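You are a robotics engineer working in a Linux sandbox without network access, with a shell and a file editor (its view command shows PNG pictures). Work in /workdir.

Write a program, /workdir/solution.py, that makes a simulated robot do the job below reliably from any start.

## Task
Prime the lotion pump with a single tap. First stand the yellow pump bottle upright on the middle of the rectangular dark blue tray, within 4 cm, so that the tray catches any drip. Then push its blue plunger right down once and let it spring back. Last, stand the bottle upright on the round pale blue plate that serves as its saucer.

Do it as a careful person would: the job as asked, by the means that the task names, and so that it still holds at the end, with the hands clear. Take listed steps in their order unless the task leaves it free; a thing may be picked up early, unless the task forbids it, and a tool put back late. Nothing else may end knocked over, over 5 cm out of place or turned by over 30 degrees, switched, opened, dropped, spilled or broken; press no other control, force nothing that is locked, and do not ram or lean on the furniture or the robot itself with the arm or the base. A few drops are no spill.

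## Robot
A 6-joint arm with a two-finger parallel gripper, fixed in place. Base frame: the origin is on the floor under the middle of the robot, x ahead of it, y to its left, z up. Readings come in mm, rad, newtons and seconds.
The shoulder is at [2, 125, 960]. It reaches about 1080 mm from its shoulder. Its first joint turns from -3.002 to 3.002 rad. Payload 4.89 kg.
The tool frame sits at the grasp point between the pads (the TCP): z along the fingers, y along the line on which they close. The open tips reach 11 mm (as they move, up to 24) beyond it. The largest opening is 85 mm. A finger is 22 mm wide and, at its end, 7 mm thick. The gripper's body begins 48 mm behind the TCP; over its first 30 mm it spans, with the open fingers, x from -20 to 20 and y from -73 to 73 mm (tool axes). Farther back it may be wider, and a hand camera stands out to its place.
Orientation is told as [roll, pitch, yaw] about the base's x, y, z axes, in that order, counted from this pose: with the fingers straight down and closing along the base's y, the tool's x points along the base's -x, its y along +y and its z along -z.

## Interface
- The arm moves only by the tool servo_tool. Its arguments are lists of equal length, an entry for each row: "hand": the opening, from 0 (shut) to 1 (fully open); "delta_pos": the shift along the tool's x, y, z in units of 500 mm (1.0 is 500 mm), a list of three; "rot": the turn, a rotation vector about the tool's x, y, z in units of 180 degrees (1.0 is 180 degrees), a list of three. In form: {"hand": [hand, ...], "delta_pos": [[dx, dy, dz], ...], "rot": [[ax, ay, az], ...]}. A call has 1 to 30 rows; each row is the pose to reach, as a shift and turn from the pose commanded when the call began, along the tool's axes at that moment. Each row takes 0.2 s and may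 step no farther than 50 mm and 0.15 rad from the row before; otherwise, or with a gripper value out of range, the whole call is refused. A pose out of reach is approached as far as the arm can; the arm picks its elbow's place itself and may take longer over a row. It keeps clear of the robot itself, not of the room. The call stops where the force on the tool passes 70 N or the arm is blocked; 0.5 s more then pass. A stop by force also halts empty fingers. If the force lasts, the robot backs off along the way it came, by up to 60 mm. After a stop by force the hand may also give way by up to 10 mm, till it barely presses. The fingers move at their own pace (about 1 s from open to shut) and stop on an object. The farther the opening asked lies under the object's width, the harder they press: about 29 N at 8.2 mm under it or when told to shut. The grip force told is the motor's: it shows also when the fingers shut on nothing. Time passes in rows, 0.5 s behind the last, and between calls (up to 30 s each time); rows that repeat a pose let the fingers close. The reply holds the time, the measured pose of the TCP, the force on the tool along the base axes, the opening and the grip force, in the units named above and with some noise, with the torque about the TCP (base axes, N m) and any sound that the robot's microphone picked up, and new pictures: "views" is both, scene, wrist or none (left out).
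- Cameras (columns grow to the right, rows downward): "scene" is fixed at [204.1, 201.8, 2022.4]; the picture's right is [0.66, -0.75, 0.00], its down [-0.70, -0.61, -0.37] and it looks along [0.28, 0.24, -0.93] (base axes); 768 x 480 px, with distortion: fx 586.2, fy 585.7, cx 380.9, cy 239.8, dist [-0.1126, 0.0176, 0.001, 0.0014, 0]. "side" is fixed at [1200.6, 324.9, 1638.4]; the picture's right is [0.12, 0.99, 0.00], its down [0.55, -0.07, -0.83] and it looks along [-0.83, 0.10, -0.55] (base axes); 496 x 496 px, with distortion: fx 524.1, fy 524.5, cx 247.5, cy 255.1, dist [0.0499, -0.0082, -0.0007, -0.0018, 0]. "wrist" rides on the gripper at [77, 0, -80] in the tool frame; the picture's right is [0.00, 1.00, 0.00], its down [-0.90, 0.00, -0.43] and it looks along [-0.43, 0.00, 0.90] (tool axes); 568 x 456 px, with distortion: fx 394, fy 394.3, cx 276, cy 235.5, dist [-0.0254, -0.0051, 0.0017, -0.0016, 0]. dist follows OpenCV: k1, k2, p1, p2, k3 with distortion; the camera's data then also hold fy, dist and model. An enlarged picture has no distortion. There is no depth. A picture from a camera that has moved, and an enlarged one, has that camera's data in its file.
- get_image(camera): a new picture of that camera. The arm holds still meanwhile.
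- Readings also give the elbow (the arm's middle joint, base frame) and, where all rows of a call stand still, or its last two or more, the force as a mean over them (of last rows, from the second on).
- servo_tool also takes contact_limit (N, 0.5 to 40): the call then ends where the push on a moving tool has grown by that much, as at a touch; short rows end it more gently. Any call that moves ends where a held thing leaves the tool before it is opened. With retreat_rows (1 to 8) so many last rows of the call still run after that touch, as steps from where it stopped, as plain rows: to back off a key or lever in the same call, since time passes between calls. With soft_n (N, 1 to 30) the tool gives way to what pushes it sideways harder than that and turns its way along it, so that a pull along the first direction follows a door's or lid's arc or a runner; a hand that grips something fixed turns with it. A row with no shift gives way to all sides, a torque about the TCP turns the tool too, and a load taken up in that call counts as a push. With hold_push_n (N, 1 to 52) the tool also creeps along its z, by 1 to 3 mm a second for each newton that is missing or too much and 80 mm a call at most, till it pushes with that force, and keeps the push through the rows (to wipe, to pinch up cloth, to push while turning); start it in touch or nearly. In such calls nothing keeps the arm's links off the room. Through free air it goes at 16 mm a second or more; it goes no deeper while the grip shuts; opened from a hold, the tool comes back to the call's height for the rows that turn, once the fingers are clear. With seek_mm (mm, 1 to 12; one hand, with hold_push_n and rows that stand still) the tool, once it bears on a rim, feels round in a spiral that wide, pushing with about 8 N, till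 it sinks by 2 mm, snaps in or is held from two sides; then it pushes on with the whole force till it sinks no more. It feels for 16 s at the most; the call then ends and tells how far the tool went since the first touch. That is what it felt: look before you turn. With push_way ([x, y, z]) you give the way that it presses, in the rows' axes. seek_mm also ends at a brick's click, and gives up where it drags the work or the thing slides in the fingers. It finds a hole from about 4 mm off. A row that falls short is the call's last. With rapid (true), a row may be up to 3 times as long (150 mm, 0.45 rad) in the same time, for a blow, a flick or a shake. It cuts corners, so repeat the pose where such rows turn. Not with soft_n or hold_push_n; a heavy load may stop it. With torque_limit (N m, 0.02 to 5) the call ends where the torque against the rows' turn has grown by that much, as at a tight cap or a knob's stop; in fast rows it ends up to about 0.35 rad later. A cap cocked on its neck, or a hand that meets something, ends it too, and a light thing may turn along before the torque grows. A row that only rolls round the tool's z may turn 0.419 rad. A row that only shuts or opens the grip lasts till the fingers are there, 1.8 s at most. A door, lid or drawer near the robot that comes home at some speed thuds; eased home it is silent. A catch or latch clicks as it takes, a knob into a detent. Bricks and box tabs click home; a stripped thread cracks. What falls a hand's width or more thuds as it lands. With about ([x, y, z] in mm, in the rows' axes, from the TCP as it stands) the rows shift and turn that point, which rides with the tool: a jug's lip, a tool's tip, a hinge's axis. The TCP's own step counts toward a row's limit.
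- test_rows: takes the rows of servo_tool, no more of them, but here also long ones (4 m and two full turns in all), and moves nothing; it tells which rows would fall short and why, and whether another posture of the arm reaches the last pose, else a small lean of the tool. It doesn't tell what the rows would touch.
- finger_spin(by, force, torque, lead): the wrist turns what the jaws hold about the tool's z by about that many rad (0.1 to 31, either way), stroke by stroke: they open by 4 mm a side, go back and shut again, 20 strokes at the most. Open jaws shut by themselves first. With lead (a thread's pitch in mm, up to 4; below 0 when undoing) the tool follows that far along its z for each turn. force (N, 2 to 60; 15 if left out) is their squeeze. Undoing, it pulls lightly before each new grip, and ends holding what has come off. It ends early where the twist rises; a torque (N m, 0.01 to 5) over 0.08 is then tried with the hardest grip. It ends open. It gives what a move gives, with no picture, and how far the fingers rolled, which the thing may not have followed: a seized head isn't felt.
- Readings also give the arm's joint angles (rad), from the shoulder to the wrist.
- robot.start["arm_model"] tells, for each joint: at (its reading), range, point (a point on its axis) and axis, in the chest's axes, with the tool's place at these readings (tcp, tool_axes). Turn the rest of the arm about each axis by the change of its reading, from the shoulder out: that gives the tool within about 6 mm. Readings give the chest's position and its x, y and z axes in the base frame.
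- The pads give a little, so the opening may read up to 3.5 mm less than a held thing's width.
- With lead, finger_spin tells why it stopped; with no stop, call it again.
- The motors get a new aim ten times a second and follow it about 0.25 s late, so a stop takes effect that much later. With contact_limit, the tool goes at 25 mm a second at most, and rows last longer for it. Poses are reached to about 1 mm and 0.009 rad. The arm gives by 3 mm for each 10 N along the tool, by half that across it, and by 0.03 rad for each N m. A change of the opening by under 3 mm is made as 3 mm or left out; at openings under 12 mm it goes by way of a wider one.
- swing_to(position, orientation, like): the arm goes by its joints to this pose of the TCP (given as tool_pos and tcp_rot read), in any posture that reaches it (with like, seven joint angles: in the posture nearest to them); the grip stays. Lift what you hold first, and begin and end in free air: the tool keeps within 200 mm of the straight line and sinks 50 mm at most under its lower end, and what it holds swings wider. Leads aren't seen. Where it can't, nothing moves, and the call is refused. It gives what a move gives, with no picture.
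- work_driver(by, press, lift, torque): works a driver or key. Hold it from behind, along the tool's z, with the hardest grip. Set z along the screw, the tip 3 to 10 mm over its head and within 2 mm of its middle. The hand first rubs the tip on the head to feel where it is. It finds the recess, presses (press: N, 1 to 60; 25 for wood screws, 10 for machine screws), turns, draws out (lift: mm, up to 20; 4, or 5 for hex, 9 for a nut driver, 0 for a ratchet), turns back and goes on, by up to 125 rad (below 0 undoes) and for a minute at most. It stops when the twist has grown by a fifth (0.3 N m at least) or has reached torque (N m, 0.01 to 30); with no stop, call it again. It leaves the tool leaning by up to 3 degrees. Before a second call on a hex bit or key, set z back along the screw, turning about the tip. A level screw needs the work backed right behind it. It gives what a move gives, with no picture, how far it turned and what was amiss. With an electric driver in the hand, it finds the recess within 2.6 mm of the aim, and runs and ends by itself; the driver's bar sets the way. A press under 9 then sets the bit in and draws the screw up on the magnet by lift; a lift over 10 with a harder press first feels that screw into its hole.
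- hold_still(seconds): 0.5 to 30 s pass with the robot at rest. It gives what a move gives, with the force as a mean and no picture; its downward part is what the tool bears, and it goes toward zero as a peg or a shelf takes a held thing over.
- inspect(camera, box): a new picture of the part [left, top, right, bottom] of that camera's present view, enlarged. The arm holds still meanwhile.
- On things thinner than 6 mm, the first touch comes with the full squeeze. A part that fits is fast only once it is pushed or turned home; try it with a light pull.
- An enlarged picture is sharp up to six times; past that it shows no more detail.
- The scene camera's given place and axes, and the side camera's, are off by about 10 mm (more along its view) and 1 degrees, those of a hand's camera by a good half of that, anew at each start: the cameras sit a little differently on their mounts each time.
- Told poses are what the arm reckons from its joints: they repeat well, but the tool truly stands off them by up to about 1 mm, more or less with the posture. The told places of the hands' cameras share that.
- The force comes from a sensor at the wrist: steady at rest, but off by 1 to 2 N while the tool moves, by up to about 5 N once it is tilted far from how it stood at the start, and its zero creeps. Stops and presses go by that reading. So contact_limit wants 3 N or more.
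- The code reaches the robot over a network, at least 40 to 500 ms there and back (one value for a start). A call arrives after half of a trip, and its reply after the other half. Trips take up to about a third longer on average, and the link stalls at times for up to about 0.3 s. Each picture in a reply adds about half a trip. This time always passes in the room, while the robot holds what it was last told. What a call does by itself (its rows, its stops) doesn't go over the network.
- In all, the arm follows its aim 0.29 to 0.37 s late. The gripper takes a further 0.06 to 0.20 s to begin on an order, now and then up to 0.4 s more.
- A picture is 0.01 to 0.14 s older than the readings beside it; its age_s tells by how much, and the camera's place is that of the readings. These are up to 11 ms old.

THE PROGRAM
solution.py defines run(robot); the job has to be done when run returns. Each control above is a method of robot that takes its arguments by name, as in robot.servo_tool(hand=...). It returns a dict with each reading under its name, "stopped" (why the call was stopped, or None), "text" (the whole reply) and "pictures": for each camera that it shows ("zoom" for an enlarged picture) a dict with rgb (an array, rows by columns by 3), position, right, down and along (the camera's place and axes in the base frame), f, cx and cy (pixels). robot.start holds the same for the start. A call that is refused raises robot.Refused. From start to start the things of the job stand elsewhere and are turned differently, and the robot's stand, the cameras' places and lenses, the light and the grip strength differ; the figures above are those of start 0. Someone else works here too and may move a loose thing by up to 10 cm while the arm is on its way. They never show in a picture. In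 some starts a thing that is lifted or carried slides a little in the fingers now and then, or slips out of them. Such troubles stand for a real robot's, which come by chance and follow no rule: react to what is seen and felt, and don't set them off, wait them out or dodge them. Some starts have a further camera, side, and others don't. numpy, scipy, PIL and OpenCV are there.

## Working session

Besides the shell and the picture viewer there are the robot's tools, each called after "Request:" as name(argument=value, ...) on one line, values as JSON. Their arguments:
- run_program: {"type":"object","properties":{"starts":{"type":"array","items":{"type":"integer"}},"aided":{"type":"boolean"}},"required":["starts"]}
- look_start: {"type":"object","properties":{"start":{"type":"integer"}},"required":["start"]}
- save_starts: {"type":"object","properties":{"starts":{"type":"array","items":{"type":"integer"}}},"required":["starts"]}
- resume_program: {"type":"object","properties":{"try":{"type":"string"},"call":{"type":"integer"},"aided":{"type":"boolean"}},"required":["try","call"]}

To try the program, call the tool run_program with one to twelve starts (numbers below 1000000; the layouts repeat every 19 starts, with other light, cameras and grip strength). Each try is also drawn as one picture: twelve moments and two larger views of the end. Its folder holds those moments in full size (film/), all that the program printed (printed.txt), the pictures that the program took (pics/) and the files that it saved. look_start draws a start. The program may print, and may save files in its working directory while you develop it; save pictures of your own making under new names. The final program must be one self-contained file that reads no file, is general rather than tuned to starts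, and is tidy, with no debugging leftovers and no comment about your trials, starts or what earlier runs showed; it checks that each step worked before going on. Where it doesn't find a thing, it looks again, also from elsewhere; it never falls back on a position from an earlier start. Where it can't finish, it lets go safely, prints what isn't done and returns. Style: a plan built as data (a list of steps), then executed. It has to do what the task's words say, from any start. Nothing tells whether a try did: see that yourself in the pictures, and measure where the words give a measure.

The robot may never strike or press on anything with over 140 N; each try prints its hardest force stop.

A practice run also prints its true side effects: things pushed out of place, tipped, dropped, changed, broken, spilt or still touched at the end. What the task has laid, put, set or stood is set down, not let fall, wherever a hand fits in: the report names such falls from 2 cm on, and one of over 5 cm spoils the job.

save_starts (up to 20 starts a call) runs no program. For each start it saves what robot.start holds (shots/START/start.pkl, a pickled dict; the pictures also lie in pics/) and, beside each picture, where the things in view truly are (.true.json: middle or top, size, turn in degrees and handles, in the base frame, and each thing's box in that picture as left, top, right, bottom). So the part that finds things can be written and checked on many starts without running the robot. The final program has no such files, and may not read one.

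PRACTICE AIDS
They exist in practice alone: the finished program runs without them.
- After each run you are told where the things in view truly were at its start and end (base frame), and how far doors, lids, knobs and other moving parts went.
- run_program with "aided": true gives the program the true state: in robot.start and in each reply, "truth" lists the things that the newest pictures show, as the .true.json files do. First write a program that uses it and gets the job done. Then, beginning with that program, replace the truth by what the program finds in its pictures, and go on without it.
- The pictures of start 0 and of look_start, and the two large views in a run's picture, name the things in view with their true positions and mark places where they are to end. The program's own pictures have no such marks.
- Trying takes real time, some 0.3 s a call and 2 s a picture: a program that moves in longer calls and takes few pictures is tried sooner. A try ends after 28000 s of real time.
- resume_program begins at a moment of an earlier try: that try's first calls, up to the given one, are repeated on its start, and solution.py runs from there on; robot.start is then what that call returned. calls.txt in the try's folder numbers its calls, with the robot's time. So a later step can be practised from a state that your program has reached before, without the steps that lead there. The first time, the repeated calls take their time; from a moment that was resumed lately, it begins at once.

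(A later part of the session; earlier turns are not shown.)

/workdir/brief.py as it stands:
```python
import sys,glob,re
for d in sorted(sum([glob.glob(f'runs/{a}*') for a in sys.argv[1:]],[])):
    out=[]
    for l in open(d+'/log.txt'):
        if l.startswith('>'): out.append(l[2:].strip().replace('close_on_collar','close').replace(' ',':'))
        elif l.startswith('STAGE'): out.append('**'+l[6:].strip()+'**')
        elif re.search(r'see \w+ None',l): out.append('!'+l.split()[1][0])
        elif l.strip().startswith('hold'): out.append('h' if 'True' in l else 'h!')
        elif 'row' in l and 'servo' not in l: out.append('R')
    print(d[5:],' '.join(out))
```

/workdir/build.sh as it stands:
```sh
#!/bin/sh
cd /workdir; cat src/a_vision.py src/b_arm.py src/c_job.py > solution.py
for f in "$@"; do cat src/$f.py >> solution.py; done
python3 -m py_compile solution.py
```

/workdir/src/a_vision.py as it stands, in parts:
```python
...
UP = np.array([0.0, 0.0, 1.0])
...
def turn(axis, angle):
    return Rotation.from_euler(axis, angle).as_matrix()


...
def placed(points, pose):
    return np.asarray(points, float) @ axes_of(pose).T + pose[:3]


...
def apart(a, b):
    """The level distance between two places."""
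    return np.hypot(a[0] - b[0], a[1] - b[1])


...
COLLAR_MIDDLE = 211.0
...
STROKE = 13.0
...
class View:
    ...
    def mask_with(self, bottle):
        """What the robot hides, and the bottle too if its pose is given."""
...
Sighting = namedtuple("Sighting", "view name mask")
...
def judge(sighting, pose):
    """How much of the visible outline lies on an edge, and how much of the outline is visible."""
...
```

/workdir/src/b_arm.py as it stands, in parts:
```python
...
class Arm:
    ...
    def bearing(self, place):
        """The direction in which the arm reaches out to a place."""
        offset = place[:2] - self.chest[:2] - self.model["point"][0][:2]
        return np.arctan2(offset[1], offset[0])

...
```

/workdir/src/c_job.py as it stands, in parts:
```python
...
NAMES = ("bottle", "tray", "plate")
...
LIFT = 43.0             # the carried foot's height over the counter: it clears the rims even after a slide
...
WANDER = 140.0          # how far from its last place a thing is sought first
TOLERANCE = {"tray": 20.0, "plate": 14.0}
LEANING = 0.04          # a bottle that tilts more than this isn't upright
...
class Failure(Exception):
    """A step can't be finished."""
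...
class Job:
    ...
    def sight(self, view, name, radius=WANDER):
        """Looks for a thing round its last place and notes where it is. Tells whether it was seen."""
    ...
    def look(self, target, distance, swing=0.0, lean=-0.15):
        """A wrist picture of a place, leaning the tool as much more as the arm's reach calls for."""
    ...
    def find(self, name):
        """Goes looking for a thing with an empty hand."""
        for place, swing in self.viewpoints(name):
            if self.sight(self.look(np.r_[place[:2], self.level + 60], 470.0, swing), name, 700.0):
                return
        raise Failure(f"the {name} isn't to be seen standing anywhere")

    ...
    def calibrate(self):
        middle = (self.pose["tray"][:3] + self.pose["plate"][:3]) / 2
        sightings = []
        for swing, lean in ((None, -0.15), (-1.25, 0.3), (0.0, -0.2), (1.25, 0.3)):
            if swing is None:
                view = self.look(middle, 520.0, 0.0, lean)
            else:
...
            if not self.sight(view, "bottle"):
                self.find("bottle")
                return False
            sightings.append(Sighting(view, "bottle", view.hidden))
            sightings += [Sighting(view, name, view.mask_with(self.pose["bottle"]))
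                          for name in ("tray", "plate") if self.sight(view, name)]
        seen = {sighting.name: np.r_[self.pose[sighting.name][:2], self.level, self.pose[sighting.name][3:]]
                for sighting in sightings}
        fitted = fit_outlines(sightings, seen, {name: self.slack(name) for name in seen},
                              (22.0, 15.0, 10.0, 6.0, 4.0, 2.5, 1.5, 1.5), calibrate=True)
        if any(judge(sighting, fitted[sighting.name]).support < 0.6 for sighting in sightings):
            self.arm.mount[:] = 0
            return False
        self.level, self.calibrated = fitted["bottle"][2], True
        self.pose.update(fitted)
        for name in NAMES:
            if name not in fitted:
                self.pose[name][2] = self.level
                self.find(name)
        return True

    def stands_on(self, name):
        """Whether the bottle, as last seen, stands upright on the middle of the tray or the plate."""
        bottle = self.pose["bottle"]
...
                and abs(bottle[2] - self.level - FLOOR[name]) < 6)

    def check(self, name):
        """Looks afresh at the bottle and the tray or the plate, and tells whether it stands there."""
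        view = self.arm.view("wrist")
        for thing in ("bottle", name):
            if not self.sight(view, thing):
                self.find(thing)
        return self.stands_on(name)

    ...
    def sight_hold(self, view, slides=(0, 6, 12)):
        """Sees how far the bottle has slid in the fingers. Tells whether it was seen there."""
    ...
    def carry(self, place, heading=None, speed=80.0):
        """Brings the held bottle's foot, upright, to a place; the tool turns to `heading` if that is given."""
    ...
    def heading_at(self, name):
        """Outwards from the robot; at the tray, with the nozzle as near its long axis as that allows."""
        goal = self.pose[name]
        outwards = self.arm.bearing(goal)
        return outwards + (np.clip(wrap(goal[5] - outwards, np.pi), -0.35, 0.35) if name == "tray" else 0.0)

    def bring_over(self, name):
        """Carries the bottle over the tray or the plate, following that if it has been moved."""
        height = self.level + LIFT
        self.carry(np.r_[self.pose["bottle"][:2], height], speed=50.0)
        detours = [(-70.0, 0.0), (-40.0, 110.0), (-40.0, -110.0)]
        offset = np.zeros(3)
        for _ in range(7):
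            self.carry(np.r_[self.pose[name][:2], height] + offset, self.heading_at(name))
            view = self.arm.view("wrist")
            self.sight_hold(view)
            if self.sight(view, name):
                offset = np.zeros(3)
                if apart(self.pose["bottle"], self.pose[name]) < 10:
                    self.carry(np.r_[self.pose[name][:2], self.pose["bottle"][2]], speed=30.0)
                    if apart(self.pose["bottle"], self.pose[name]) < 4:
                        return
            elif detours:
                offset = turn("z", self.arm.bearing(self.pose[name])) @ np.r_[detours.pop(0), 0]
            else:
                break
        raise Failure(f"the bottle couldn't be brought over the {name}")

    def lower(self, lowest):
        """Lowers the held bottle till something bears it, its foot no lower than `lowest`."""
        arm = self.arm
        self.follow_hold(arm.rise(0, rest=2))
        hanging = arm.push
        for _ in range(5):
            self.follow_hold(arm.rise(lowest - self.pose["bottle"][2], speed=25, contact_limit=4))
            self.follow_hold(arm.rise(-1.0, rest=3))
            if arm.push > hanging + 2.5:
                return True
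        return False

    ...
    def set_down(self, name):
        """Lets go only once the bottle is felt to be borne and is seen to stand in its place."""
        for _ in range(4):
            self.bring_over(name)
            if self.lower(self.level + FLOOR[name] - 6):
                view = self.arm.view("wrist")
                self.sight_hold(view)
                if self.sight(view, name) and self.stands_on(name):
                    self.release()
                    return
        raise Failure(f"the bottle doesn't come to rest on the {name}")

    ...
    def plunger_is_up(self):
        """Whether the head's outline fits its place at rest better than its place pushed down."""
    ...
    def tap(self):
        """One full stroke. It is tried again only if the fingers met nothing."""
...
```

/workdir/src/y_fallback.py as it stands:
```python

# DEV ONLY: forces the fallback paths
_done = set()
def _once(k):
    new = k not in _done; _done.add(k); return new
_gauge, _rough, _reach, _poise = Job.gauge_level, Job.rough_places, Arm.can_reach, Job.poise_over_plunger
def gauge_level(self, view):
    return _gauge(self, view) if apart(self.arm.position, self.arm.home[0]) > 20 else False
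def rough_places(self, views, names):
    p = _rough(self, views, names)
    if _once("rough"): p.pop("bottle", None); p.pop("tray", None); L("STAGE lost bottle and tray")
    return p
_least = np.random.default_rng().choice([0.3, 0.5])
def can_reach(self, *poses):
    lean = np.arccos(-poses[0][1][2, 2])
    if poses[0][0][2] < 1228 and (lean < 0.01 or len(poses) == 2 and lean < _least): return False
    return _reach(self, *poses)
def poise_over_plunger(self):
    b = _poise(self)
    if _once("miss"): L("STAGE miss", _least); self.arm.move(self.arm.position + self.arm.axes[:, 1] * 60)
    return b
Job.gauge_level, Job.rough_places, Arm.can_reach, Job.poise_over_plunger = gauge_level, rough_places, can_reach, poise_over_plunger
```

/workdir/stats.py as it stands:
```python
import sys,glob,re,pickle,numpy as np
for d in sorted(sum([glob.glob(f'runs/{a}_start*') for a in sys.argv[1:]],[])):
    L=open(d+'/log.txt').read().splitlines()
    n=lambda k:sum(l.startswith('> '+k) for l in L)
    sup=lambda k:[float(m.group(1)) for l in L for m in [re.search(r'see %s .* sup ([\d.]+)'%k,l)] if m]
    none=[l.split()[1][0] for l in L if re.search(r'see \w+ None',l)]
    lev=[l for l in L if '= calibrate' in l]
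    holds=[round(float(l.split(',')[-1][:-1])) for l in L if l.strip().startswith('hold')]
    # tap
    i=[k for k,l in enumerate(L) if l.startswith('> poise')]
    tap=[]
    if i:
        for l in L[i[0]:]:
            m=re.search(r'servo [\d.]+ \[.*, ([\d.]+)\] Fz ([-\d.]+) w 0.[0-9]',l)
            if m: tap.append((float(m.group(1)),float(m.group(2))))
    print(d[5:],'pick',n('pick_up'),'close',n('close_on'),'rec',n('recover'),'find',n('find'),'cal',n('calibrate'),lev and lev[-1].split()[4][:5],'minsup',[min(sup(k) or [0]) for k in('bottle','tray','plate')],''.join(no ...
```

Request:
run_program(starts=[330,331,332,333], aided=true)

```text
start 330: the program ran to its end; ended at 88 s after 64 calls; force stops 0; side effects: none; picture: runs/013_start330/film.png
truly, at the start (base frame, mm): lotion pump bottle middle [548.0, 472.0, 1021.0], turned -109.0 degrees; plastic tray inside top [738.0, 316.0, 914.0], turned -135.0 degrees; lotion pump bottle pump middle [551.0, 481.0, 1153.0], slid to -0.0 (shut 0.0, open 13.0); side plate middle [450.0, 663.0, 922.0], turned -133.0 degrees
truly, at the end (base frame, mm): lotion pump bottle middle [550.0, 472.0, 1021.0], turned -136.0 degrees; plastic tray inside top [738.0, 316.0, 914.0], turned -135.0 degrees; lotion pump bottle pump middle [558.0, 479.0, 1153.0], slid to -0.0 (shut 0.0, open 13.0); side plate middle [450.0, 663.0, 922.0], turned -133.0 degrees; ballpoint pen middle [666.0, 424.0, 914.0], turned -16.0 degrees; wallet middle [700.0, 594.0, 921.0], turned -131.0 degrees; lid middle [742.0, 757.0, 1054.0], turned -127.0 degrees; plastic tray middle [738.0, 316.0, 920.0], turned -135.0 degrees; newsletter middle [824.0, 520.0, 910.0], its own corners [[861.0, 645.0, 910.0], [695.0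, 500.0, 910.0], [787.0, 395.0, 910.0], [953.0, 539.0, 910.0]], 100% lying open; honey jar middle [742.0, 757.0, 984.0], turned -127.0 degrees
truly, parts that move: lotion pump bottle pump slides from 0 (shut) to 13 (open) mm: -0 at the start, -0 to -0 on the way, -0 at the end; clothespin jaw turns from 0 (shut) to 12 (open) degrees: -0 at the start, -0 to -0 on the way, -0 at the end; clothespin jaw turns from 0 (shut) to 12 (open) degrees: -0 at the start, -0 to -0 on the way, -0 at the end; clothespin jaw turns from 0 (shut) to 12 (open) degrees: -0 at the start, -0 to -0 on the way, -0 at the end; clothespin jaw turns from 0 (shut) to 12 (open) degrees: -0 at the start, -0 to -0 on the way, -0 at the end; clothespin jaw turns from 0 (shut) to 12 (open) degrees: -0 at the start, -0 to -0 on the way, -0 at the end
Stopped: the bottle couldn't be brought over the tray. Not done: stand the bottle on the middle of the tray; push the plunger right down once and let it spring back; stand the bottle on the plate; take the hand clear.

start 331: the program ran to its end; ended at 158 s after 99 calls; force stops 0; side effects: none; picture: runs/013_start331/film.png
truly, at the start (base frame, mm): lotion pump bottle middle [402.0, 441.0, 1021.0], turned 168.0 degrees; plastic tray inside top [632.0, 280.0, 914.0], turned -135.0 degrees; lotion pump bottle pump middle [412.0, 438.0, 1153.0], slid to -0.0 (shut 0.0, open 13.0); side plate middle [347.0, 650.0, 922.0], turned 46.0 degrees
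truly, at the end (base frame, mm): lotion pump bottle middle [345.0, 649.0, 1026.0], turned -112.0 degrees; plastic tray inside top [632.0, 280.0, 913.0], turned -135.0 degrees; lotion pump bottle pump middle [349.0, 658.0, 1158.0], slid to -0.0 (shut 0.0, open 13.0); side plate middle [347.0, 650.0, 922.0], turned 46.0 degrees; receipt middle [127.0, 721.0, 911.0], its own corners [[191.0, 763.0, 910.0], [119.0, 797.0, 910.0], [64.0, 679.0, 910.0], [136.0, 645.0, 910.0]], 100% lying open; lid middle [636.0, 721.0, 1054.0], turned -127.0 degrees; ballpoint pen middle [246.0, 815.0, 914.0], turned -55.0 degrees
truly, parts that move: lotion pump bottle pump slides from 0 (shut) to 13 (open) mm: -0 at the start, -0 to 13 on the way, -0 at the end; clothespin jaw turns from 0 (shut) to 12 (open) degrees: -0 at the start, -0 to -0 on the way, -0 at the end
Done: the pump is primed and the bottle stands on the plate.

start 332: the program ran to its end; ended at 88 s after 60 calls; force stops 0; side effects: none; picture: runs/013_start332/film.png
truly, at the start (base frame, mm): lotion pump bottle middle [509.0, 446.0, 1021.0], turned -39.0 degrees; plastic tray inside top [703.0, 280.0, 914.0], turned -135.0 degrees; lotion pump bottle pump middle [501.0, 452.0, 1153.0], slid to -0.0 (shut 0.0, open 13.0); side plate middle [411.0, 617.0, 922.0], turned 139.0 degrees
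truly, at the end (base frame, mm): lotion pump bottle middle [510.0, 446.0, 1021.0], turned 39.0 degrees; plastic tray inside top [703.0, 280.0, 914.0], turned -135.0 degrees; lotion pump bottle pump middle [503.0, 440.0, 1153.0], slid to -0.0 (shut 0.0, open 13.0); side plate middle [411.0, 617.0, 922.0], turned 139.0 degrees; ballpoint pen middle [631.0, 389.0, 914.0], turned -16.0 degrees; wallet middle [665.0, 559.0, 921.0], turned -131.0 degrees; lid middle [707.0, 721.0, 1054.0], turned -127.0 degrees; plastic tray middle [703.0, 280.0, 920.0], turned -135.0 degrees; newsletter middle [788.0, 485.0, 910.0], its own corners [[825.0, 609.0, 910.0], [659.0, 465.0, 910.0], [751.0, 360.0, 910.0], [917.0, 504.0, 910.0]], 100% lying open; honey jar middle [707.0, 721.0, 984.0], turned -127.0 degrees
truly, parts that move: lotion pump bottle pump slides from 0 (shut) to 13 (open) mm: -0 at the start, -0 to -0 on the way, -0 at the end; clothespin jaw turns from 0 (shut) to 12 (open) degrees: -0 at the start, -0 to -0 on the way, -0 at the end; clothespin jaw turns from 0 (shut) to 12 (open) degrees: -0 at the start, -0 to -0 on the way, -0 at the end; clothespin jaw turns from 0 (shut) to 12 (open) degrees: -0 at the start, -0 to -0 on the way, -0 at the end; clothespin jaw turns from 0 (shut) to 12 (open) degrees: -0 at the start, -0 to -0 on the way, -0 at the end; clothespin jaw turns from 0 (shut) to 12 (open) degrees: -0 at the start, -0 to -0 on the way, -0 at the end
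Stopped: the bottle couldn't be brought over the tray. Not done: stand the bottle on the middle of the tray; push the plunger right down once and let it spring back; stand the bottle on the plate; take the hand clear.

start 333: the program ran to its end; ended at 142 s after 99 calls; force stops 0; side effects: none; picture: runs/013_start333/film.png
truly, at the start (base frame, mm): lotion pump bottle middle [443.0, 525.0, 1021.0], turned -130.0 degrees; plastic tray inside top [667.0, 316.0, 914.0], turned -135.0 degrees; lotion pump bottle pump middle [450.0, 533.0, 1153.0], slid to -0.0 (shut 0.0, open 13.0); side plate middle [353.0, 665.0, 922.0], turned -135.0 degrees
truly, at the end (base frame, mm): lotion pump bottle middle [353.0, 664.0, 1026.0], turned -113.0 degrees; plastic tray inside top [667.0, 316.0, 914.0], turned -135.0 degrees; lotion pump bottle pump middle [357.0, 673.0, 1158.0], slid to -0.0 (shut 0.0, open 13.0); side plate middle [353.0, 665.0, 922.0], turned -135.0 degrees; receipt middle [162.0, 757.0, 911.0], its own corners [[226.0, 799.0, 910.0], [154.0, 832.0, 910.0], [99.0, 715.0, 910.0], [171.0, 681.0, 910.0]], 100% lying open
truly, parts that move: lotion pump bottle pump slides from 0 (shut) to 13 (open) mm: -0 at the start, -0 to 13 on the way, -0 at the end; clothespin jaw turns from 0 (shut) to 12 (open) degrees: -0 at the start, -0 to -0 on the way, -0 at the end
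Done: the pump is primed and the bottle stands on the plate.
```

```bash
cd /workdir; python3 brief.py 013; python3 stats.py 013
```

```text
013_start330 **lost bottle and tray** find:bottle R find:tray R R calibrate R !p R !t pick_up:tray close bring_over:tray h !t h h !t h !t h h !t let_go lower
013_start331 **lost bottle and tray** find:bottle find:tray calibrate !t !t pick_up:tray close bring_over:tray h lower h release check:tray poise_over_plunger check:tray **miss 0.3** press_home poise_over_plunger check:tray press_home plunger_is_up pick_up:plate close bring_over:plate h lower h release check:plate check:plate
013_start332 **lost bottle and tray** find:bottle find:tray R calibrate !p !t pick_up:tray close bring_over:tray h !t h h !t h !t h h !t let_go lower
013_start333 **lost bottle and tray** find:bottle find:tray R calibrate !t pick_up:tray close bring_over:tray h lower h release check:tray poise_over_plunger check:tray **miss 0.3** press_home poise_over_plunger check:tray press_home plunger_is_up pick_up:plate close bring_over:plate h lower h release check:plate check:plate
013_start330 pick 1 close 1 rec 0 find 2 cal 1 911.1 minsup [0.82, 0.9, 1.0] pttttt hold [192, 192, 191, 191, 191, 191] tap 
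013_start331 pick 2 close 2 rec 0 find 2 cal 1 910.5 minsup [0.78, 0.74, 1.0] tt hold [207, 207, 207, 208] tap 23.9/1 23.6/1 -8.3/1 50.5/0 51.0/1 24.1/1 3.7/25 1.6/29 1.4/36
013_start332 pick 1 close 1 rec 0 find 2 cal 1 910.4 minsup [0.77, 0.93, 1.0] pttttt hold [195, 194, 195, 195, 200, 200] tap 
013_start333 pick 2 close 2 rec 0 find 2 cal 1 910.9 minsup [0.79, 0.77, 1.0] t hold [206, 205, 207, 207] tap 24.3/1 24.6/1 -8.4/1 51.5/0 50.9/1 23.9/1 5.0/25 2.9/30 1.4/34 1.4/40
```

```bash
cd /workdir; python3 - <<'E'
p='src/c_job.py'; s=open(p).read()
a=s.index('    def bring_over'); b=s.index('    def lower')
s=s[:a]+'''    def sight_goal(self, name, outwards=0.0, leftwards=0.0):
        """Carries the bottle over the tray or the plate, or beside that, and looks at both from there."""
        goal = self.pose[name]
        aside = turn("z", self.arm.bearing(goal)) @ [outwards, leftwards, 0.0]
        self.carry(np.r_[goal[:2], self.level + LIFT] + aside, self.heading_at(name))
        view = self.arm.view("wrist")
        self.sight_hold(view)
        return self.sight(view, name)

    def bring_over(self, name):
        """Lifts the bottle and centres it over the tray or the plate, following that if it has been moved."""
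        self.carry(np.r_[self.pose["bottle"][:2], self.level + LIFT], speed=50.0)
        if not any(self.sight_goal(name, *aside) for aside in ((0, 0), (-80, 0), (-80, 110), (-80, -110), (-160, 0))):
            raise Failure(f"the {name} isn't to be seen where it was, nor near there")
        if apart(self.pose["bottle"], self.pose[name]) > 8:
            self.sight_goal(name)
        self.carry(np.r_[self.pose[name][:2], self.pose["bottle"][2]], speed=30.0)

'''+s[b:]
s=s.replace('''                if self.sight(view, name) and self.stands_on(name):
''','''                self.sight(view, name)
                if self.stands_on(name):
''')
s=s.replace('"plate": 14.0','"plate": 10.0')
open(p,'w').write(s)
E
sed -i 's/np.random.default_rng().choice(\[0.3, 0.5\])/0.5/' src/y_fallback.py
./build.sh y_fallback z_debug
```

```text
(no output)
```

Request:
run_program(starts=[330,332], aided=true)

```text
start 330: the program ran to its end; ended at 151 s after 119 calls; force stops 0; side effects: none; picture: runs/014_start330/film.png
truly, at the start (base frame, mm): lotion pump bottle middle [548.0, 472.0, 1021.0], turned -109.0 degrees; plastic tray inside top [738.0, 316.0, 914.0], turned -135.0 degrees; lotion pump bottle pump middle [551.0, 481.0, 1153.0], slid to -0.0 (shut 0.0, open 13.0); side plate middle [450.0, 663.0, 922.0], turned -133.0 degrees
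truly, at the end (base frame, mm): lotion pump bottle middle [450.0, 664.0, 1026.0], turned -116.0 degrees; plastic tray inside top [738.0, 316.0, 914.0], turned -135.0 degrees; lotion pump bottle pump middle [454.0, 673.0, 1158.0], slid to -0.0 (shut 0.0, open 13.0); side plate middle [450.0, 663.0, 922.0], turned -133.0 degrees; receipt middle [233.0, 757.0, 911.0], its own corners [[297.0, 799.0, 910.0], [224.0, 832.0, 910.0], [169.0, 715.0, 910.0], [242.0, 681.0, 910.0]], 100% lying open; lid middle [742.0, 757.0, 1054.0], turned -127.0 degrees
truly, parts that move: lotion pump bottle pump slides from 0 (shut) to 13 (open) mm: -0 at the start, -0 to 13 on the way, -0 at the end; clothespin jaw turns from 0 (shut) to 12 (open) degrees: -0 at the start, -0 to -0 on the way, -0 at the end
Done: the pump is primed and the bottle stands on the plate.

start 332: the program ran to its end; ended at 162 s after 127 calls; force stops 0; side effects: none; picture: runs/014_start332/film.png
truly, at the start (base frame, mm): lotion pump bottle middle [509.0, 446.0, 1021.0], turned -39.0 degrees; plastic tray inside top [703.0, 280.0, 914.0], turned -135.0 degrees; lotion pump bottle pump middle [501.0, 452.0, 1153.0], slid to -0.0 (shut 0.0, open 13.0); side plate middle [411.0, 617.0, 922.0], turned 139.0 degrees
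truly, at the end (base frame, mm): lotion pump bottle middle [411.0, 614.0, 1026.0], turned 59.0 degrees; plastic tray inside top [703.0, 283.0, 914.0], turned -135.0 degrees; lotion pump bottle pump middle [406.0, 605.0, 1158.0], slid to -0.0 (shut 0.0, open 13.0); side plate middle [411.0, 617.0, 922.0], turned 139.0 degrees; receipt middle [198.0, 721.0, 911.0], its own corners [[262.0, 763.0, 910.0], [189.0, 797.0, 910.0], [134.0, 679.0, 910.0], [207.0, 645.0, 910.0]], 100% lying open
truly, parts that move: lotion pump bottle pump slides from 0 (shut) to 13 (open) mm: -0 at the start, -0 to 13 on the way, -0 at the end; clothespin jaw turns from 0 (shut) to 12 (open) degrees: -0 at the start, -0 to -0 on the way, -0 at the end; clothespin jaw turns from 0 (shut) to 12 (open) degrees: -0 at the start, -0 to -0 on the way, -0 at the end; clothespin jaw turns from 0 (shut) to 12 (open) degrees: -0 at the start, -0 to -0 on the way, -0 at the end
The bottle has slipped.
Done: the pump is primed and the bottle stands on the plate.
```

```bash
cd /workdir; python3 brief.py 014; ./build.sh z_debug
```

```text
014_start330 **lost bottle and tray** find:bottle R find:tray R R calibrate R !p R !t pick_up:tray close bring_over:tray h !t h h !t lower h !t release check:tray !t find:tray R poise_over_plunger check:tray **miss 0.5** press_home poise_over_plunger check:tray press_home plunger_is_up pick_up:plate close bring_over:plate h !p h h !p lower h release check:plate !p find:plate R R check:plate
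014_start332 **lost bottle and tray** find:bottle find:tray R calibrate !p !t pick_up:tray close bring_over:tray h !t h h !t lower h !t release check:tray !t find:tray R poise_over_plunger check:tray **miss 0.5** press_home poise_over_plunger check:tray press_home plunger_is_up pick_up:plate close bring_over:plate recover release pick_up:plate close bring_over:plate h !p h h !p lower h release check:plate !p find:plate R check:plate
```

```bash
cd /workdir; cat src/c_job.py
```

```text
# ---------------------------------------------------------------- the job

NAMES = ("bottle", "tray", "plate")
OPEN = 0.8              # the fingers' opening round the collar
TIP_HEIGHT = 200.5      # the fingertips' height over the bottle's foot in the grip
ABOVE = 75.0            # this far over the grip the fingers clear the pump's head
LIFT = 43.0             # the carried foot's height over the counter: it clears the rims even after a slide
LEANS = (0.26, 0.4, 0.55)   # a leaning tool reaches farther than an upright one
WANDER = 140.0          # how far from its last place a thing is sought first
TOLERANCE = {"tray": 20.0, "plate": 10.0}
LEANING = 0.04          # a bottle that tilts more than this isn't upright
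OVER_PLUNGER = 35.0     # the fingertips' height over the plunger before and after the tap
HARDEST_TAP = 52.0
BORNE = 3.0             # this much of the bottle's weight is felt beyond doubt


class Failure(Exception):
    """A step can't be finished."""


class Slipped(Exception):
    """The collar has left the fingers."""


Hold = namedtuple("Hold", "foot axes width")    # the held bottle, in the tool's frame


class Job:
    def __init__(self, robot):
        self.robot = robot
        self.arm = Arm(robot)
        self.pose = {}
        self.level = self.arm.chest[2]
        self.calibrated = False
        self.hold = None
        self.taken_from = None
        self.unloaded = None    # the force reading before the bottle was taken up

    # ------------------------------------------------------------ seeing

    def slack(self, name, tilt=0.0):
        height = 15.0 if not self.calibrated else 6.0 if name == "bottle" else 1.0
        return np.array([30.0, 30.0, height, tilt, tilt, 0.0 if name == "plate" else 0.4])

    def search(self, view, name, middle, radius, bottle=None, last=None):
        """The best fit of a thing within `radius` of a place, or None if the picture doesn't show it."""
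        sighting = Sighting(view, name, view.mask_with(bottle))
        if name == "bottle":
            guesses = guess_standing_bottle(view, self.level + 2, middle, radius)
        else:
            score, guess = guess_flat(sighting, self.level, middle, radius)
            guesses = [guess] if score > 0.25 else []
        if last is not None:
            guesses += [last * [1, 1, 1, 0, 0, 1]] + ([last] if tilt_of(last) > LEANING else [])
        support, share = (0.62 if name == "bottle" else 0.72, 0.2) if radius <= WANDER else (0.72, 0.45)
        fits = [fit for fit in (refit(sighting, guess, self.slack(name)) for guess in guesses) if fit.share > share]
        best = max(fits, key=lambda fit: fit.support + 0.2 * fit.share, default=None)
        if name == "bottle" and self.calibrated and best is not None and best.support < 0.85:
            best = self.allow_lean(sighting, best)
        return best if best is not None and best.support > support else None

    def allow_lean(self, sighting, upright):
        """A leaning bottle's fit if that is clearly better than the upright one's."""
        fits = [refit(sighting, guess, self.slack("bottle", 0.1)) for guess in guess_leaning_bottle(upright.pose)]
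        best = max(fits, key=lambda fit: fit.support + 0.2 * fit.share)
        leans = tilt_of(best.pose) > LEANING and best.support > max(upright.support + 0.08, 0.7)
        return best if leans else upright

    def sight(self, view, name, radius=WANDER):
        """Looks for a thing round its last place and notes where it is. Tells whether it was seen."""
        last = self.pose.get(name)
        middle, radius = (self.arm.position, 700.0) if last is None else (last, radius)
        fit = self.search(view, name, middle, radius, None if name == "bottle" else self.pose.get("bottle"), last)
        if fit is not None:
            self.pose[name] = fit.pose
        return fit is not None

    def travel(self, position, axes):
        """Moves the empty hand through free air, rising over the bottle first."""
        arm = self.arm
        low = self.level + HEAD_TOP + 35 - arm.position[2]
        if low > 5 and apart(position, arm.position) > 25:
            arm.rise(low, speed=100)
        if arm.move(position, axes, rest=1):
            raise Failure("the arm was stopped on its way")

    def look(self, target, distance, swing=0.0, lean=-0.15):
        """A wrist picture of a place, leaning the tool as much more as the arm's reach calls for."""
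        arm = self.arm
        for more in np.arange(0, 0.6, 0.1):
            axes = tool_axes(arm.bearing(target) + swing, lean + more)
            position = target - axes @ (arm.camera + distance * arm.gaze)
            position[2] = max(position[2], self.level + HEAD_TOP + 55)
            if arm.can_reach((position, axes)):
                self.travel(position, axes)
                break
        return arm.view("wrist")

    def room_views(self, swing=0.0):
        """Pictures of the fixed cameras, with the arm drawn back and swung aside by `swing`."""
        arm, aside = self.arm, turn("z", swing)
        self.travel(arm.chest + aside @ (arm.home[0] - arm.chest), aside @ arm.home[1])
        return [arm.view(camera) for camera in ("scene", "side") if camera in self.robot.start["pictures"]]

    def rough_places(self, views, names):
        """Where the fixed cameras see these things: near enough to aim the wrist camera."""
        places = {}
        for view in views:
            for name in names:
                fit = None if name in places else self.search(view, name, self.arm.chest, 1100.0)
                if fit is not None:
                    places[name] = fit.pose
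        return places

    def gauge_level(self, view):
        """The counter's height, from how large the plate or the tray looks."""
        for name in ("plate", "tray"):
            sighting = Sighting(view, name, view.hidden)
            score, guess = max((guess_flat(sighting, self.arm.chest[2] + rise, self.arm.chest, 1100.0)
                                for rise in np.arange(-250, 101, 50)), key=lambda trial: trial[0])
            if score > 0.45:
                fit = refit(sighting, guess, self.slack(name) * [1, 1, 3, 1, 1, 1])
                if fit.support > 0.8:
                    self.level = fit.pose[2]
                    return True
        return False

    def viewpoints(self, name):
        """Where to look for a thing: its last place, where the fixed cameras see it, round the other things."""
        if name in self.pose:
            yield self.pose[name], 0.0
            yield self.pose[name], 0.8
        for place in self.rough_places(self.room_views(), [name]).values():
            yield place, -0.5
        for place in list(self.pose.values()):
            yield place, 0.0
            yield place, -0.8

    def find(self, name):
        """Goes looking for a thing with an empty hand."""
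        for place, swing in self.viewpoints(name):
            if self.sight(self.look(np.r_[place[:2], self.level + 60], 470.0, swing), name, 700.0):
                return
        raise Failure(f"the {name} isn't to be seen standing anywhere")

    def survey(self):
        """Finds the three things, and the wrist camera's true mount from several views of them."""
        for swing in (0.0, 0.5, -0.5):
            views = self.room_views(swing)
            if any(self.gauge_level(view) for view in views + [self.arm.view("wrist")]):
                break
        else:
            raise Failure("neither the plate nor the tray is to be seen")
        self.pose = self.rough_places(views, NAMES)
        for name in NAMES:
            if name not in self.pose:
                self.find(name)
        for _ in range(3):
            if self.calibrate():
                return
        raise Failure("the wrist pictures don't agree on where the things are")

    def calibrate(self):
        middle = (self.pose["tray"][:3] + self.pose["plate"][:3]) / 2
        sightings = []
        for swing, lean in ((None, -0.15), (-1.25, 0.3), (0.0, -0.2), (1.25, 0.3)):
            if swing is None:
                view = self.look(middle, 520.0, 0.0, lean)
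            else:
                view = self.look(self.pose["bottle"][:3] + COLLAR_MIDDLE * UP, 225.0, swing, lean)
            if not self.sight(view, "bottle"):
                self.find("bottle")
                return False
            sightings.append(Sighting(view, "bottle", view.hidden))
            sightings += [Sighting(view, name, view.mask_with(self.pose["bottle"]))
                          for name in ("tray", "plate") if self.sight(view, name)]
        seen = {sighting.name: np.r_[self.pose[sighting.name][:2], self.level, self.pose[sighting.name][3:]]
                for sighting in sightings}
        fitted = fit_outlines(sightings, seen, {name: self.slack(name) for name in seen},
                              (22.0, 15.0, 10.0, 6.0, 4.0, 2.5, 1.5, 1.5), calibrate=True)
        if any(judge(sighting, fitted[sighting.name]).support < 0.6 for sighting in sightings):
            self.arm.mount[:] = 0
            return False
        self.level, self.calibrated = fitted["bottle"][2], True
        self.pose.update(fitted)
        for name in NAMES:
            if name not in fitted:
                self.pose[name][2] = self.level
                self.find(name)
        return True

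    def stands_on(self, name):
        """Whether the bottle, as last seen, stands upright on the middle of the tray or the plate."""
        bottle = self.pose["bottle"]
        return (apart(bottle, self.pose[name]) < TOLERANCE[name] and tilt_of(bottle) < LEANING
                and abs(bottle[2] - self.level - FLOOR[name]) < 6)

    def check(self, name):
        """Looks afresh at the bottle and the tray or the plate, and tells whether it stands there."""
        view = self.arm.view("wrist")
        for thing in ("bottle", name):
            if not self.sight(view, thing):
                self.find(thing)
        return self.stands_on(name)

    # ------------------------------------------------------------ holding the bottle

    def grip_pose(self, heading, lean, above=0.0):
        """The tool's pose with the collar between the pads, or this far above that."""
        bottle = self.pose["bottle"]
        axes = axes_of(bottle) @ tool_axes(heading - bottle[5], lean)
        beyond = (COLLAR_MIDDLE - TIP_HEIGHT) / np.cos(lean) - tip_reach(COLLAR_WIDTH)
        return placed((COLLAR_MIDDLE + above) * UP, bottle) + beyond * axes[:, 2], axes

    def heading_along_nozzle(self):
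        """Of the two headings that keep the nozzle between the fingers, the one more away from the robot."""
        outwards = self.arm.bearing(self.pose["bottle"])
        return outwards + wrap(self.pose["bottle"][5] - outwards, np.pi)

    def choose_grip(self, name):
        """The tool's heading, and the least lean with which it reaches both the bottle and its goal."""
        arm, goal, heading = self.arm, self.pose[name], self.heading_along_nozzle()
        for lean in LEANS:
            position, axes = self.grip_pose(heading, lean, ABOVE)
            over_goal = np.r_[goal[:2], position[2]], tool_axes(arm.bearing(goal), lean)
            if arm.can_reach((position, axes), over_goal):
                return heading, lean
        return heading, LEANS[0]

    def pick_up(self, name):
        """Takes the bottle by its collar, looking again above it and before the fingers shut."""
        arm = self.arm
        arm.opening = OPEN
        for _ in range(6):
            heading, lean = self.choose_grip(name)
            position, axes = self.grip_pose(heading, lean, ABOVE)
            self.travel(position, axes)
            if not self.sight(arm.view("wrist"), "bottle"):
                self.find("bottle")
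                continue
            heading += wrap(self.pose["bottle"][5] - heading, np.pi)
            position, axes = self.grip_pose(heading, lean, ABOVE)
            if apart(position, arm.position) > 10 or Rotation.from_matrix(axes.T @ arm.axes).magnitude() > 0.15:
                continue
            arm.move(*self.grip_pose(heading, lean, ABOVE - 20), speed=80)
            if self.close_on_collar(heading, lean):
                return
            arm.set_fingers(OPEN)
            arm.move(position, axes, speed=60)
        raise Failure("the fingers couldn't get round the bottle's collar")

    def close_on_collar(self, heading, lean):
        arm, bottle = self.arm, self.pose["bottle"]
        if arm.move(*self.grip_pose(heading, lean), speed=40, contact_limit=4):
            return False
        view = arm.view("wrist")
        fit = refit(Sighting(view, "bottle", view.hidden), bottle, self.slack("bottle") * [1, 1, 1, 1, 1, 0.2])
        if fit.support < 0.55 or apart(fit.pose, bottle) > 8:
            return False
        self.pose["bottle"] = self.taken_from = fit.pose
        if arm.move(*self.grip_pose(heading, lean), speed=15, contact_limit=4):
            return False
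        self.unloaded = arm.push
        arm.set_fingers(0.0)
        if abs(arm.width - COLLAR_WIDTH) > 3.5:
            return False
        self.note_hold(fit.pose)
        return True

    def note_hold(self, pose):
        arm = self.arm
        self.pose["bottle"] = pose
        self.hold = Hold((pose[:3] - arm.position) @ arm.axes, arm.axes.T @ axes_of(pose), arm.width)

    def follow_hold(self, stopped):
        """Moves the bottle's noted pose along with the tool, and makes sure that it is still held."""
        arm = self.arm
        self.pose["bottle"] = pose_of(arm.position + arm.axes @ self.hold.foot, arm.axes @ self.hold.axes)
        if arm.width < self.hold.width - 4 or "left the tool" in (stopped or ""):
            raise Slipped

    def sight_hold(self, view, slides=(0, 6, 12)):
        """Sees how far the bottle has slid in the fingers. Tells whether it was seen there."""
        sighting = Sighting(view, "bottle", view.hidden)
        slack = np.array([2.0, 2.0, 6.0, 0.008, 0.008, 0.08])
        best = max((refit(sighting, self.pose["bottle"] - [0, 0, slide, 0, 0, 0], slack, reaches=(5.0, 3.0, 2.0, 1.2))
                    for slide in slides), key=lambda fit: fit.support)
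        if best.support > 0.55:
            self.note_hold(best.pose)
        return best.support > 0.55

    def carry(self, place, heading=None, speed=80.0):
        """Brings the held bottle's foot, upright, to a place; the tool turns to `heading` if that is given."""
        arm = self.arm
        swing = 0.0 if heading is None else wrap(heading - np.arctan2(-arm.axes[1, 0], -arm.axes[0, 0]))
        tool = turn("z", self.pose["bottle"][5] + swing) @ self.hold.axes.T
        stopped = arm.move(place - tool @ self.hold.foot, tool, speed=speed, spin_rate=0.45, rest=2)
        self.follow_hold(stopped)
        if stopped:
            raise Failure("the carried bottle ran into something")

    def heading_at(self, name):
        """Outwards from the robot; at the tray, with the nozzle as near its long axis as that allows."""
        goal = self.pose[name]
        outwards = self.arm.bearing(goal)
        return outwards + (np.clip(wrap(goal[5] - outwards, np.pi), -0.35, 0.35) if name == "tray" else 0.0)

    def sight_goal(self, name, outwards=0.0, leftwards=0.0):
        """Carries the bottle over the tray or the plate, or beside that, and looks at both from there."""
        goal = self.pose[name]
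        aside = turn("z", self.arm.bearing(goal)) @ [outwards, leftwards, 0.0]
        self.carry(np.r_[goal[:2], self.level + LIFT] + aside, self.heading_at(name))
        view = self.arm.view("wrist")
        self.sight_hold(view)
        return self.sight(view, name)

    def bring_over(self, name):
        """Lifts the bottle and centres it over the tray or the plate, following that if it has been moved."""
        self.carry(np.r_[self.pose["bottle"][:2], self.level + LIFT], speed=50.0)
        if not any(self.sight_goal(name, *aside) for aside in ((0, 0), (-80, 0), (-80, 110), (-80, -110), (-160, 0))):
            raise Failure(f"the {name} isn't to be seen where it was, nor near there")
        if apart(self.pose["bottle"], self.pose[name]) > 8:
            self.sight_goal(name)
        self.carry(np.r_[self.pose[name][:2], self.pose["bottle"][2]], speed=30.0)

    def lower(self, lowest):
        """Lowers the held bottle till something bears it, its foot no lower than `lowest`."""
        arm = self.arm
        self.follow_hold(arm.rise(0, rest=2))
        hanging = arm.push
        for _ in range(5):
            self.follow_hold(arm.rise(lowest - self.pose["bottle"][2], speed=25, contact_limit=4))
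            self.follow_hold(arm.rise(-1.0, rest=3))
            if arm.push > hanging + 2.5:
                return True
        return False

    def release(self):
        self.arm.set_fingers(OPEN)
        self.hold = None
        self.arm.rise(ABOVE, speed=90, rest=1)

    def set_down(self, name):
        """Lets go only once the bottle is felt to be borne and is seen to stand in its place."""
        for _ in range(4):
            self.bring_over(name)
            if self.lower(self.level + FLOOR[name] - 6):
                view = self.arm.view("wrist")
                self.sight_hold(view)
                self.sight(view, name)
                if self.stands_on(name):
                    self.release()
                    return
        raise Failure(f"the bottle doesn't come to rest on the {name}")

    def recover(self):
        """After a slip: keeps the bottle if it still hangs by its head, else finds it again."""
        arm = self.arm
        arm.rise(0, rest=4)
        if arm.push < self.unloaded - BORNE and self.sight_hold(arm.view("wrist"), range(0, 43, 6)):
            return
        self.release()
        self.pose["bottle"][2] = self.level + 2
        if not self.sight(arm.view("wrist"), "bottle"):
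            self.find("bottle")

    # ------------------------------------------------------------ the steps

    def stand_on(self, name):
        for _ in range(10):
            try:
                if self.hold is None:
                    self.pick_up(name)
                self.set_down(name)
                if self.check(name):
                    return
            except Slipped:
                print("The bottle has slipped.")
                self.recover()
        raise Failure(f"the bottle doesn't stay on the {name}")

    def tap_pose(self):
        """The shut fingertips on the plunger, the tool as upright as the arm's reach allows."""
        arm, bottle = self.arm, self.pose["bottle"]
        plunger = np.r_[bottle[:2], self.level + FLOOR["tray"] + HEAD_TOP]
        for lean in (0.0,) + LEANS:
            axes = tool_axes(self.heading_along_nozzle(), lean)
            position = plunger - axes @ [9.0 if lean else 0.0, 0, tip_reach(0)]
            if arm.can_reach((position + OVER_PLUNGER * UP, axes)):
                break
        return position, axes

    def poise_over_plunger(self):
        """Brings the shut fingers just over the plunger, once the bottle is seen to be still on the tray.

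        Returns the tool's height at the end of the stroke.
        """
        arm = self.arm
        for _ in range(5):
            position, axes = self.tap_pose()
            arm.opening = OPEN
            self.travel(position + OVER_PLUNGER * UP, axes)
            if not self.check("tray"):
                self.stand_on("tray")
                continue
            position, axes = self.tap_pose()
            if apart(position, arm.position) < 10:
                arm.set_fingers(0.0)
                arm.move(position + 8 * UP, axes, speed=60, rest=2)
                return position[2] - STROKE
        raise Failure("the fingers couldn't be brought over the plunger")

    def press_home(self, bottom, free):
        """Pushes down, never easing off, till the fingers sink no farther. Tells whether that was at the stop."""
        arm = self.arm
        while arm.push - free < HARDEST_TAP and arm.position[2] > bottom - 6:
            height = arm.position[2]
            depth = 1.4 * max(height - bottom, 0) + 3      # more than is left, since the arm gives
            if arm.rise(-depth, speed=45):
                break
            if height - arm.position[2] < depth / 4 and arm.position[2] < bottom + 5:
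                return True
        return False

    def plunger_is_up(self):
        """Whether the head's outline fits its place at rest better than its place pushed down."""
        view = self.arm.view("wrist")
        if not self.sight(view, "bottle"):
            return False
        head = Sighting(view, "head", view.hidden)
        up, down = (judge(head, self.pose["bottle"] - [0, 0, depth, 0, 0, 0]).support for depth in (0, STROKE))
        return up > down

    def tap(self):
        """One full stroke. It is tried again only if the fingers met nothing."""
        arm = self.arm
        for _ in range(3):
            bottom = self.poise_over_plunger()
            free = arm.push
            home = self.press_home(bottom, free)
            met = arm.push > free + 2
            arm.rise(bottom + STROKE + OVER_PLUNGER - arm.position[2], speed=100, rest=1)
            arm.set_fingers(OPEN)
            if met:
                break
        if not home:
            raise Failure("the plunger wasn't felt to reach its stop")
        for swing in (0.9, -0.9, 0.0):
            if self.plunger_is_up():
                return
            self.look(self.pose["bottle"][:3] + COLLAR_MIDDLE * UP, 225.0, swing, 0.3)
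        raise Failure("the plunger wasn't seen to spring back")

    def withdraw(self):
        """Takes the hand away, and sets the bottle right if it has left the plate meanwhile."""
        for _ in range(3):
            self.look(self.pose["bottle"][:3] + 120 * UP, 360.0, 0.0, 0.15)
            if self.check("plate"):
                return
            self.stand_on("plate")
        raise Failure("the bottle doesn't stay on the plate")

    def let_go(self):
        """Puts a held bottle back where it stood, or else down where it is, and lifts the hand clear."""
        if self.hold is not None:
            with suppress(Failure, Slipped):
                self.carry(np.r_[self.taken_from[:2], self.level + LIFT])
            with suppress(Slipped):
                self.lower(self.level - 4)
        self.arm.set_fingers(OPEN)
        self.arm.rise(max(self.level + HEAD_TOP + 60 - self.arm.position[2], 0.0), speed=90)


PLAN = [
    ("find the bottle, the tray and the plate", Job.survey, ()),
    ("stand the bottle on the middle of the tray", Job.stand_on, ("tray",)),
    ("push the plunger right down once and let it spring back", Job.tap, ()),
    ("stand the bottle on the plate", Job.stand_on, ("plate",)),
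    ("take the hand clear", Job.withdraw, ()),
]


def run(robot):
    job = Job(robot)
    for index, (text, step, arguments) in enumerate(PLAN):
        try:
            step(job, *arguments)
        except (Failure, robot.Refused) as trouble:
            job.let_go()
            print(f"Stopped: {trouble}. Not done: " + "; ".join(later[0] for later in PLAN[index:]) + ".")
            return
    print("Done: the pump is primed and the bottle stands on the plate.")
```

```bash
cd /workdir; python3 - <<'E'
p='src/c_job.py'; s=open(p).read()
def rep(a,b):
    global s
    assert s.count(a)==1,a
    s=s.replace(a,b)
rep('''        for _ in range(3):
            if self.calibrate():
                return
        raise Failure("the wrist pictures don't agree on where the things are")
''','''        if not any(self.calibrate(aside) for aside in (0.0, 0.3, -0.3, 0.15)):
            raise Failure("the wrist pictures don't agree on where the things are")
''')
a=s.index('    def calibrate'); b=s.index('        seen = {')
s=s[:a]+'''    def survey_views(self, aside):
        """One view of the whole place of work, then three of the pump from different sides."""
        yield self.look((self.pose["tray"][:3] + self.pose["plate"][:3]) / 2, 520.0, aside)
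        for swing, lean in ((-1.25, 0.3), (0.0, -0.2), (1.25, 0.3)):
            yield self.look_at_pump(swing + aside, lean)

    def calibrate(self, aside):
        """Fits the camera's mount and the things' places to all the views at once. Tells whether they agree."""
        sightings = [Sighting(view, name, self.mask_for(view, name))
                     for view in self.survey_views(aside) for name in NAMES if self.sight(view, name)]
        if sum(sighting.name == "bottle" for sighting in sightings) < 3:
            self.find("bottle")
            return False
'''+s[b:]
rep('''    def search(self, view, name, middle, radius, bottle=None, last=None):
        """The best fit of a thing within `radius` of a place, or None if the picture doesn't show it."""
        sighting = Sighting(view, name, view.mask_with(bottle))
''','''    def mask_for(self, view, name):
        return view.mask_with(None if name == "bottle" else self.pose.get("bottle"))

    def search(self, view, name, middle, radius, last=None):
        """The best fit of a thing within `radius` of a place, or None if the picture doesn't show it."""
        sighting = Sighting(view, name, self.mask_for(view, name))
''')
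rep('''radius, None if name == "bottle" else self.pose.get("bottle"), last)''','''radius, last)''')
rep('''    def room_views(self''','''    def look_at_pump(self, swing, lean):
        return self.look(placed(COLLAR_MIDDLE * UP, self.pose["bottle"]), 225.0, swing, lean)

    def room_views(self''')
a=s.index('    def plunger_is_up'); b=s.index('    def tap(self)')
s=s[:a]+'''    def plunger_is_up(self, view):
        """Whether the head's outline fits its place at rest better than its place pushed down."""
        if not self.sight(view, "bottle"):
            return False
        head = Sighting(view, "head", view.hidden)
        up, down = (judge(head, self.pose["bottle"] - [0, 0, depth, 0, 0, 0]).support for depth in (0, STROKE))
        return up > down

'''+s[b:]
rep('''        for swing in (0.9, -0.9, 0.0):
            if self.plunger_is_up():
                return
            self.look(self.pose["bottle"][:3] + COLLAR_MIDDLE * UP, 225.0, swing, 0.3)
        raise Failure("the plunger wasn't seen to spring back")
''','''        if not (self.plunger_is_up(arm.view("wrist"))
                or any(self.plunger_is_up(self.look_at_pump(swing, 0.3)) for swing in (0.0, 0.9, -0.9))):
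            raise Failure("the plunger wasn't seen to spring back")
''')
rep('''self.level + LIFT], speed=50.0)
''','''self.level + LIFT], speed=50.0)
        self.sight_hold(self.arm.view("wrist"))
''')
rep('''    def check(self, name):
        """Looks afresh at the bottle and the tray or the plate, and tells whether it stands there."""
        view = self.arm.view("wrist")
''','''    def check(self, name, view=None):
        """Looks afresh at the bottle and the tray or the plate, and tells whether it stands there."""
        view = view or self.arm.view("wrist")
''')
rep('''            self.look(self.pose["bottle"][:3] + 120 * UP, 360.0, 0.0, 0.15)
            if self.check("plate"):
''','''            if self.check("plate", self.look(self.pose["bottle"][:3] + 120 * UP, 360.0, 0.0, 0.15)):
''')
open(p,'w').write(s)
E
./build.sh z_debug
```

```text
(no output)
```

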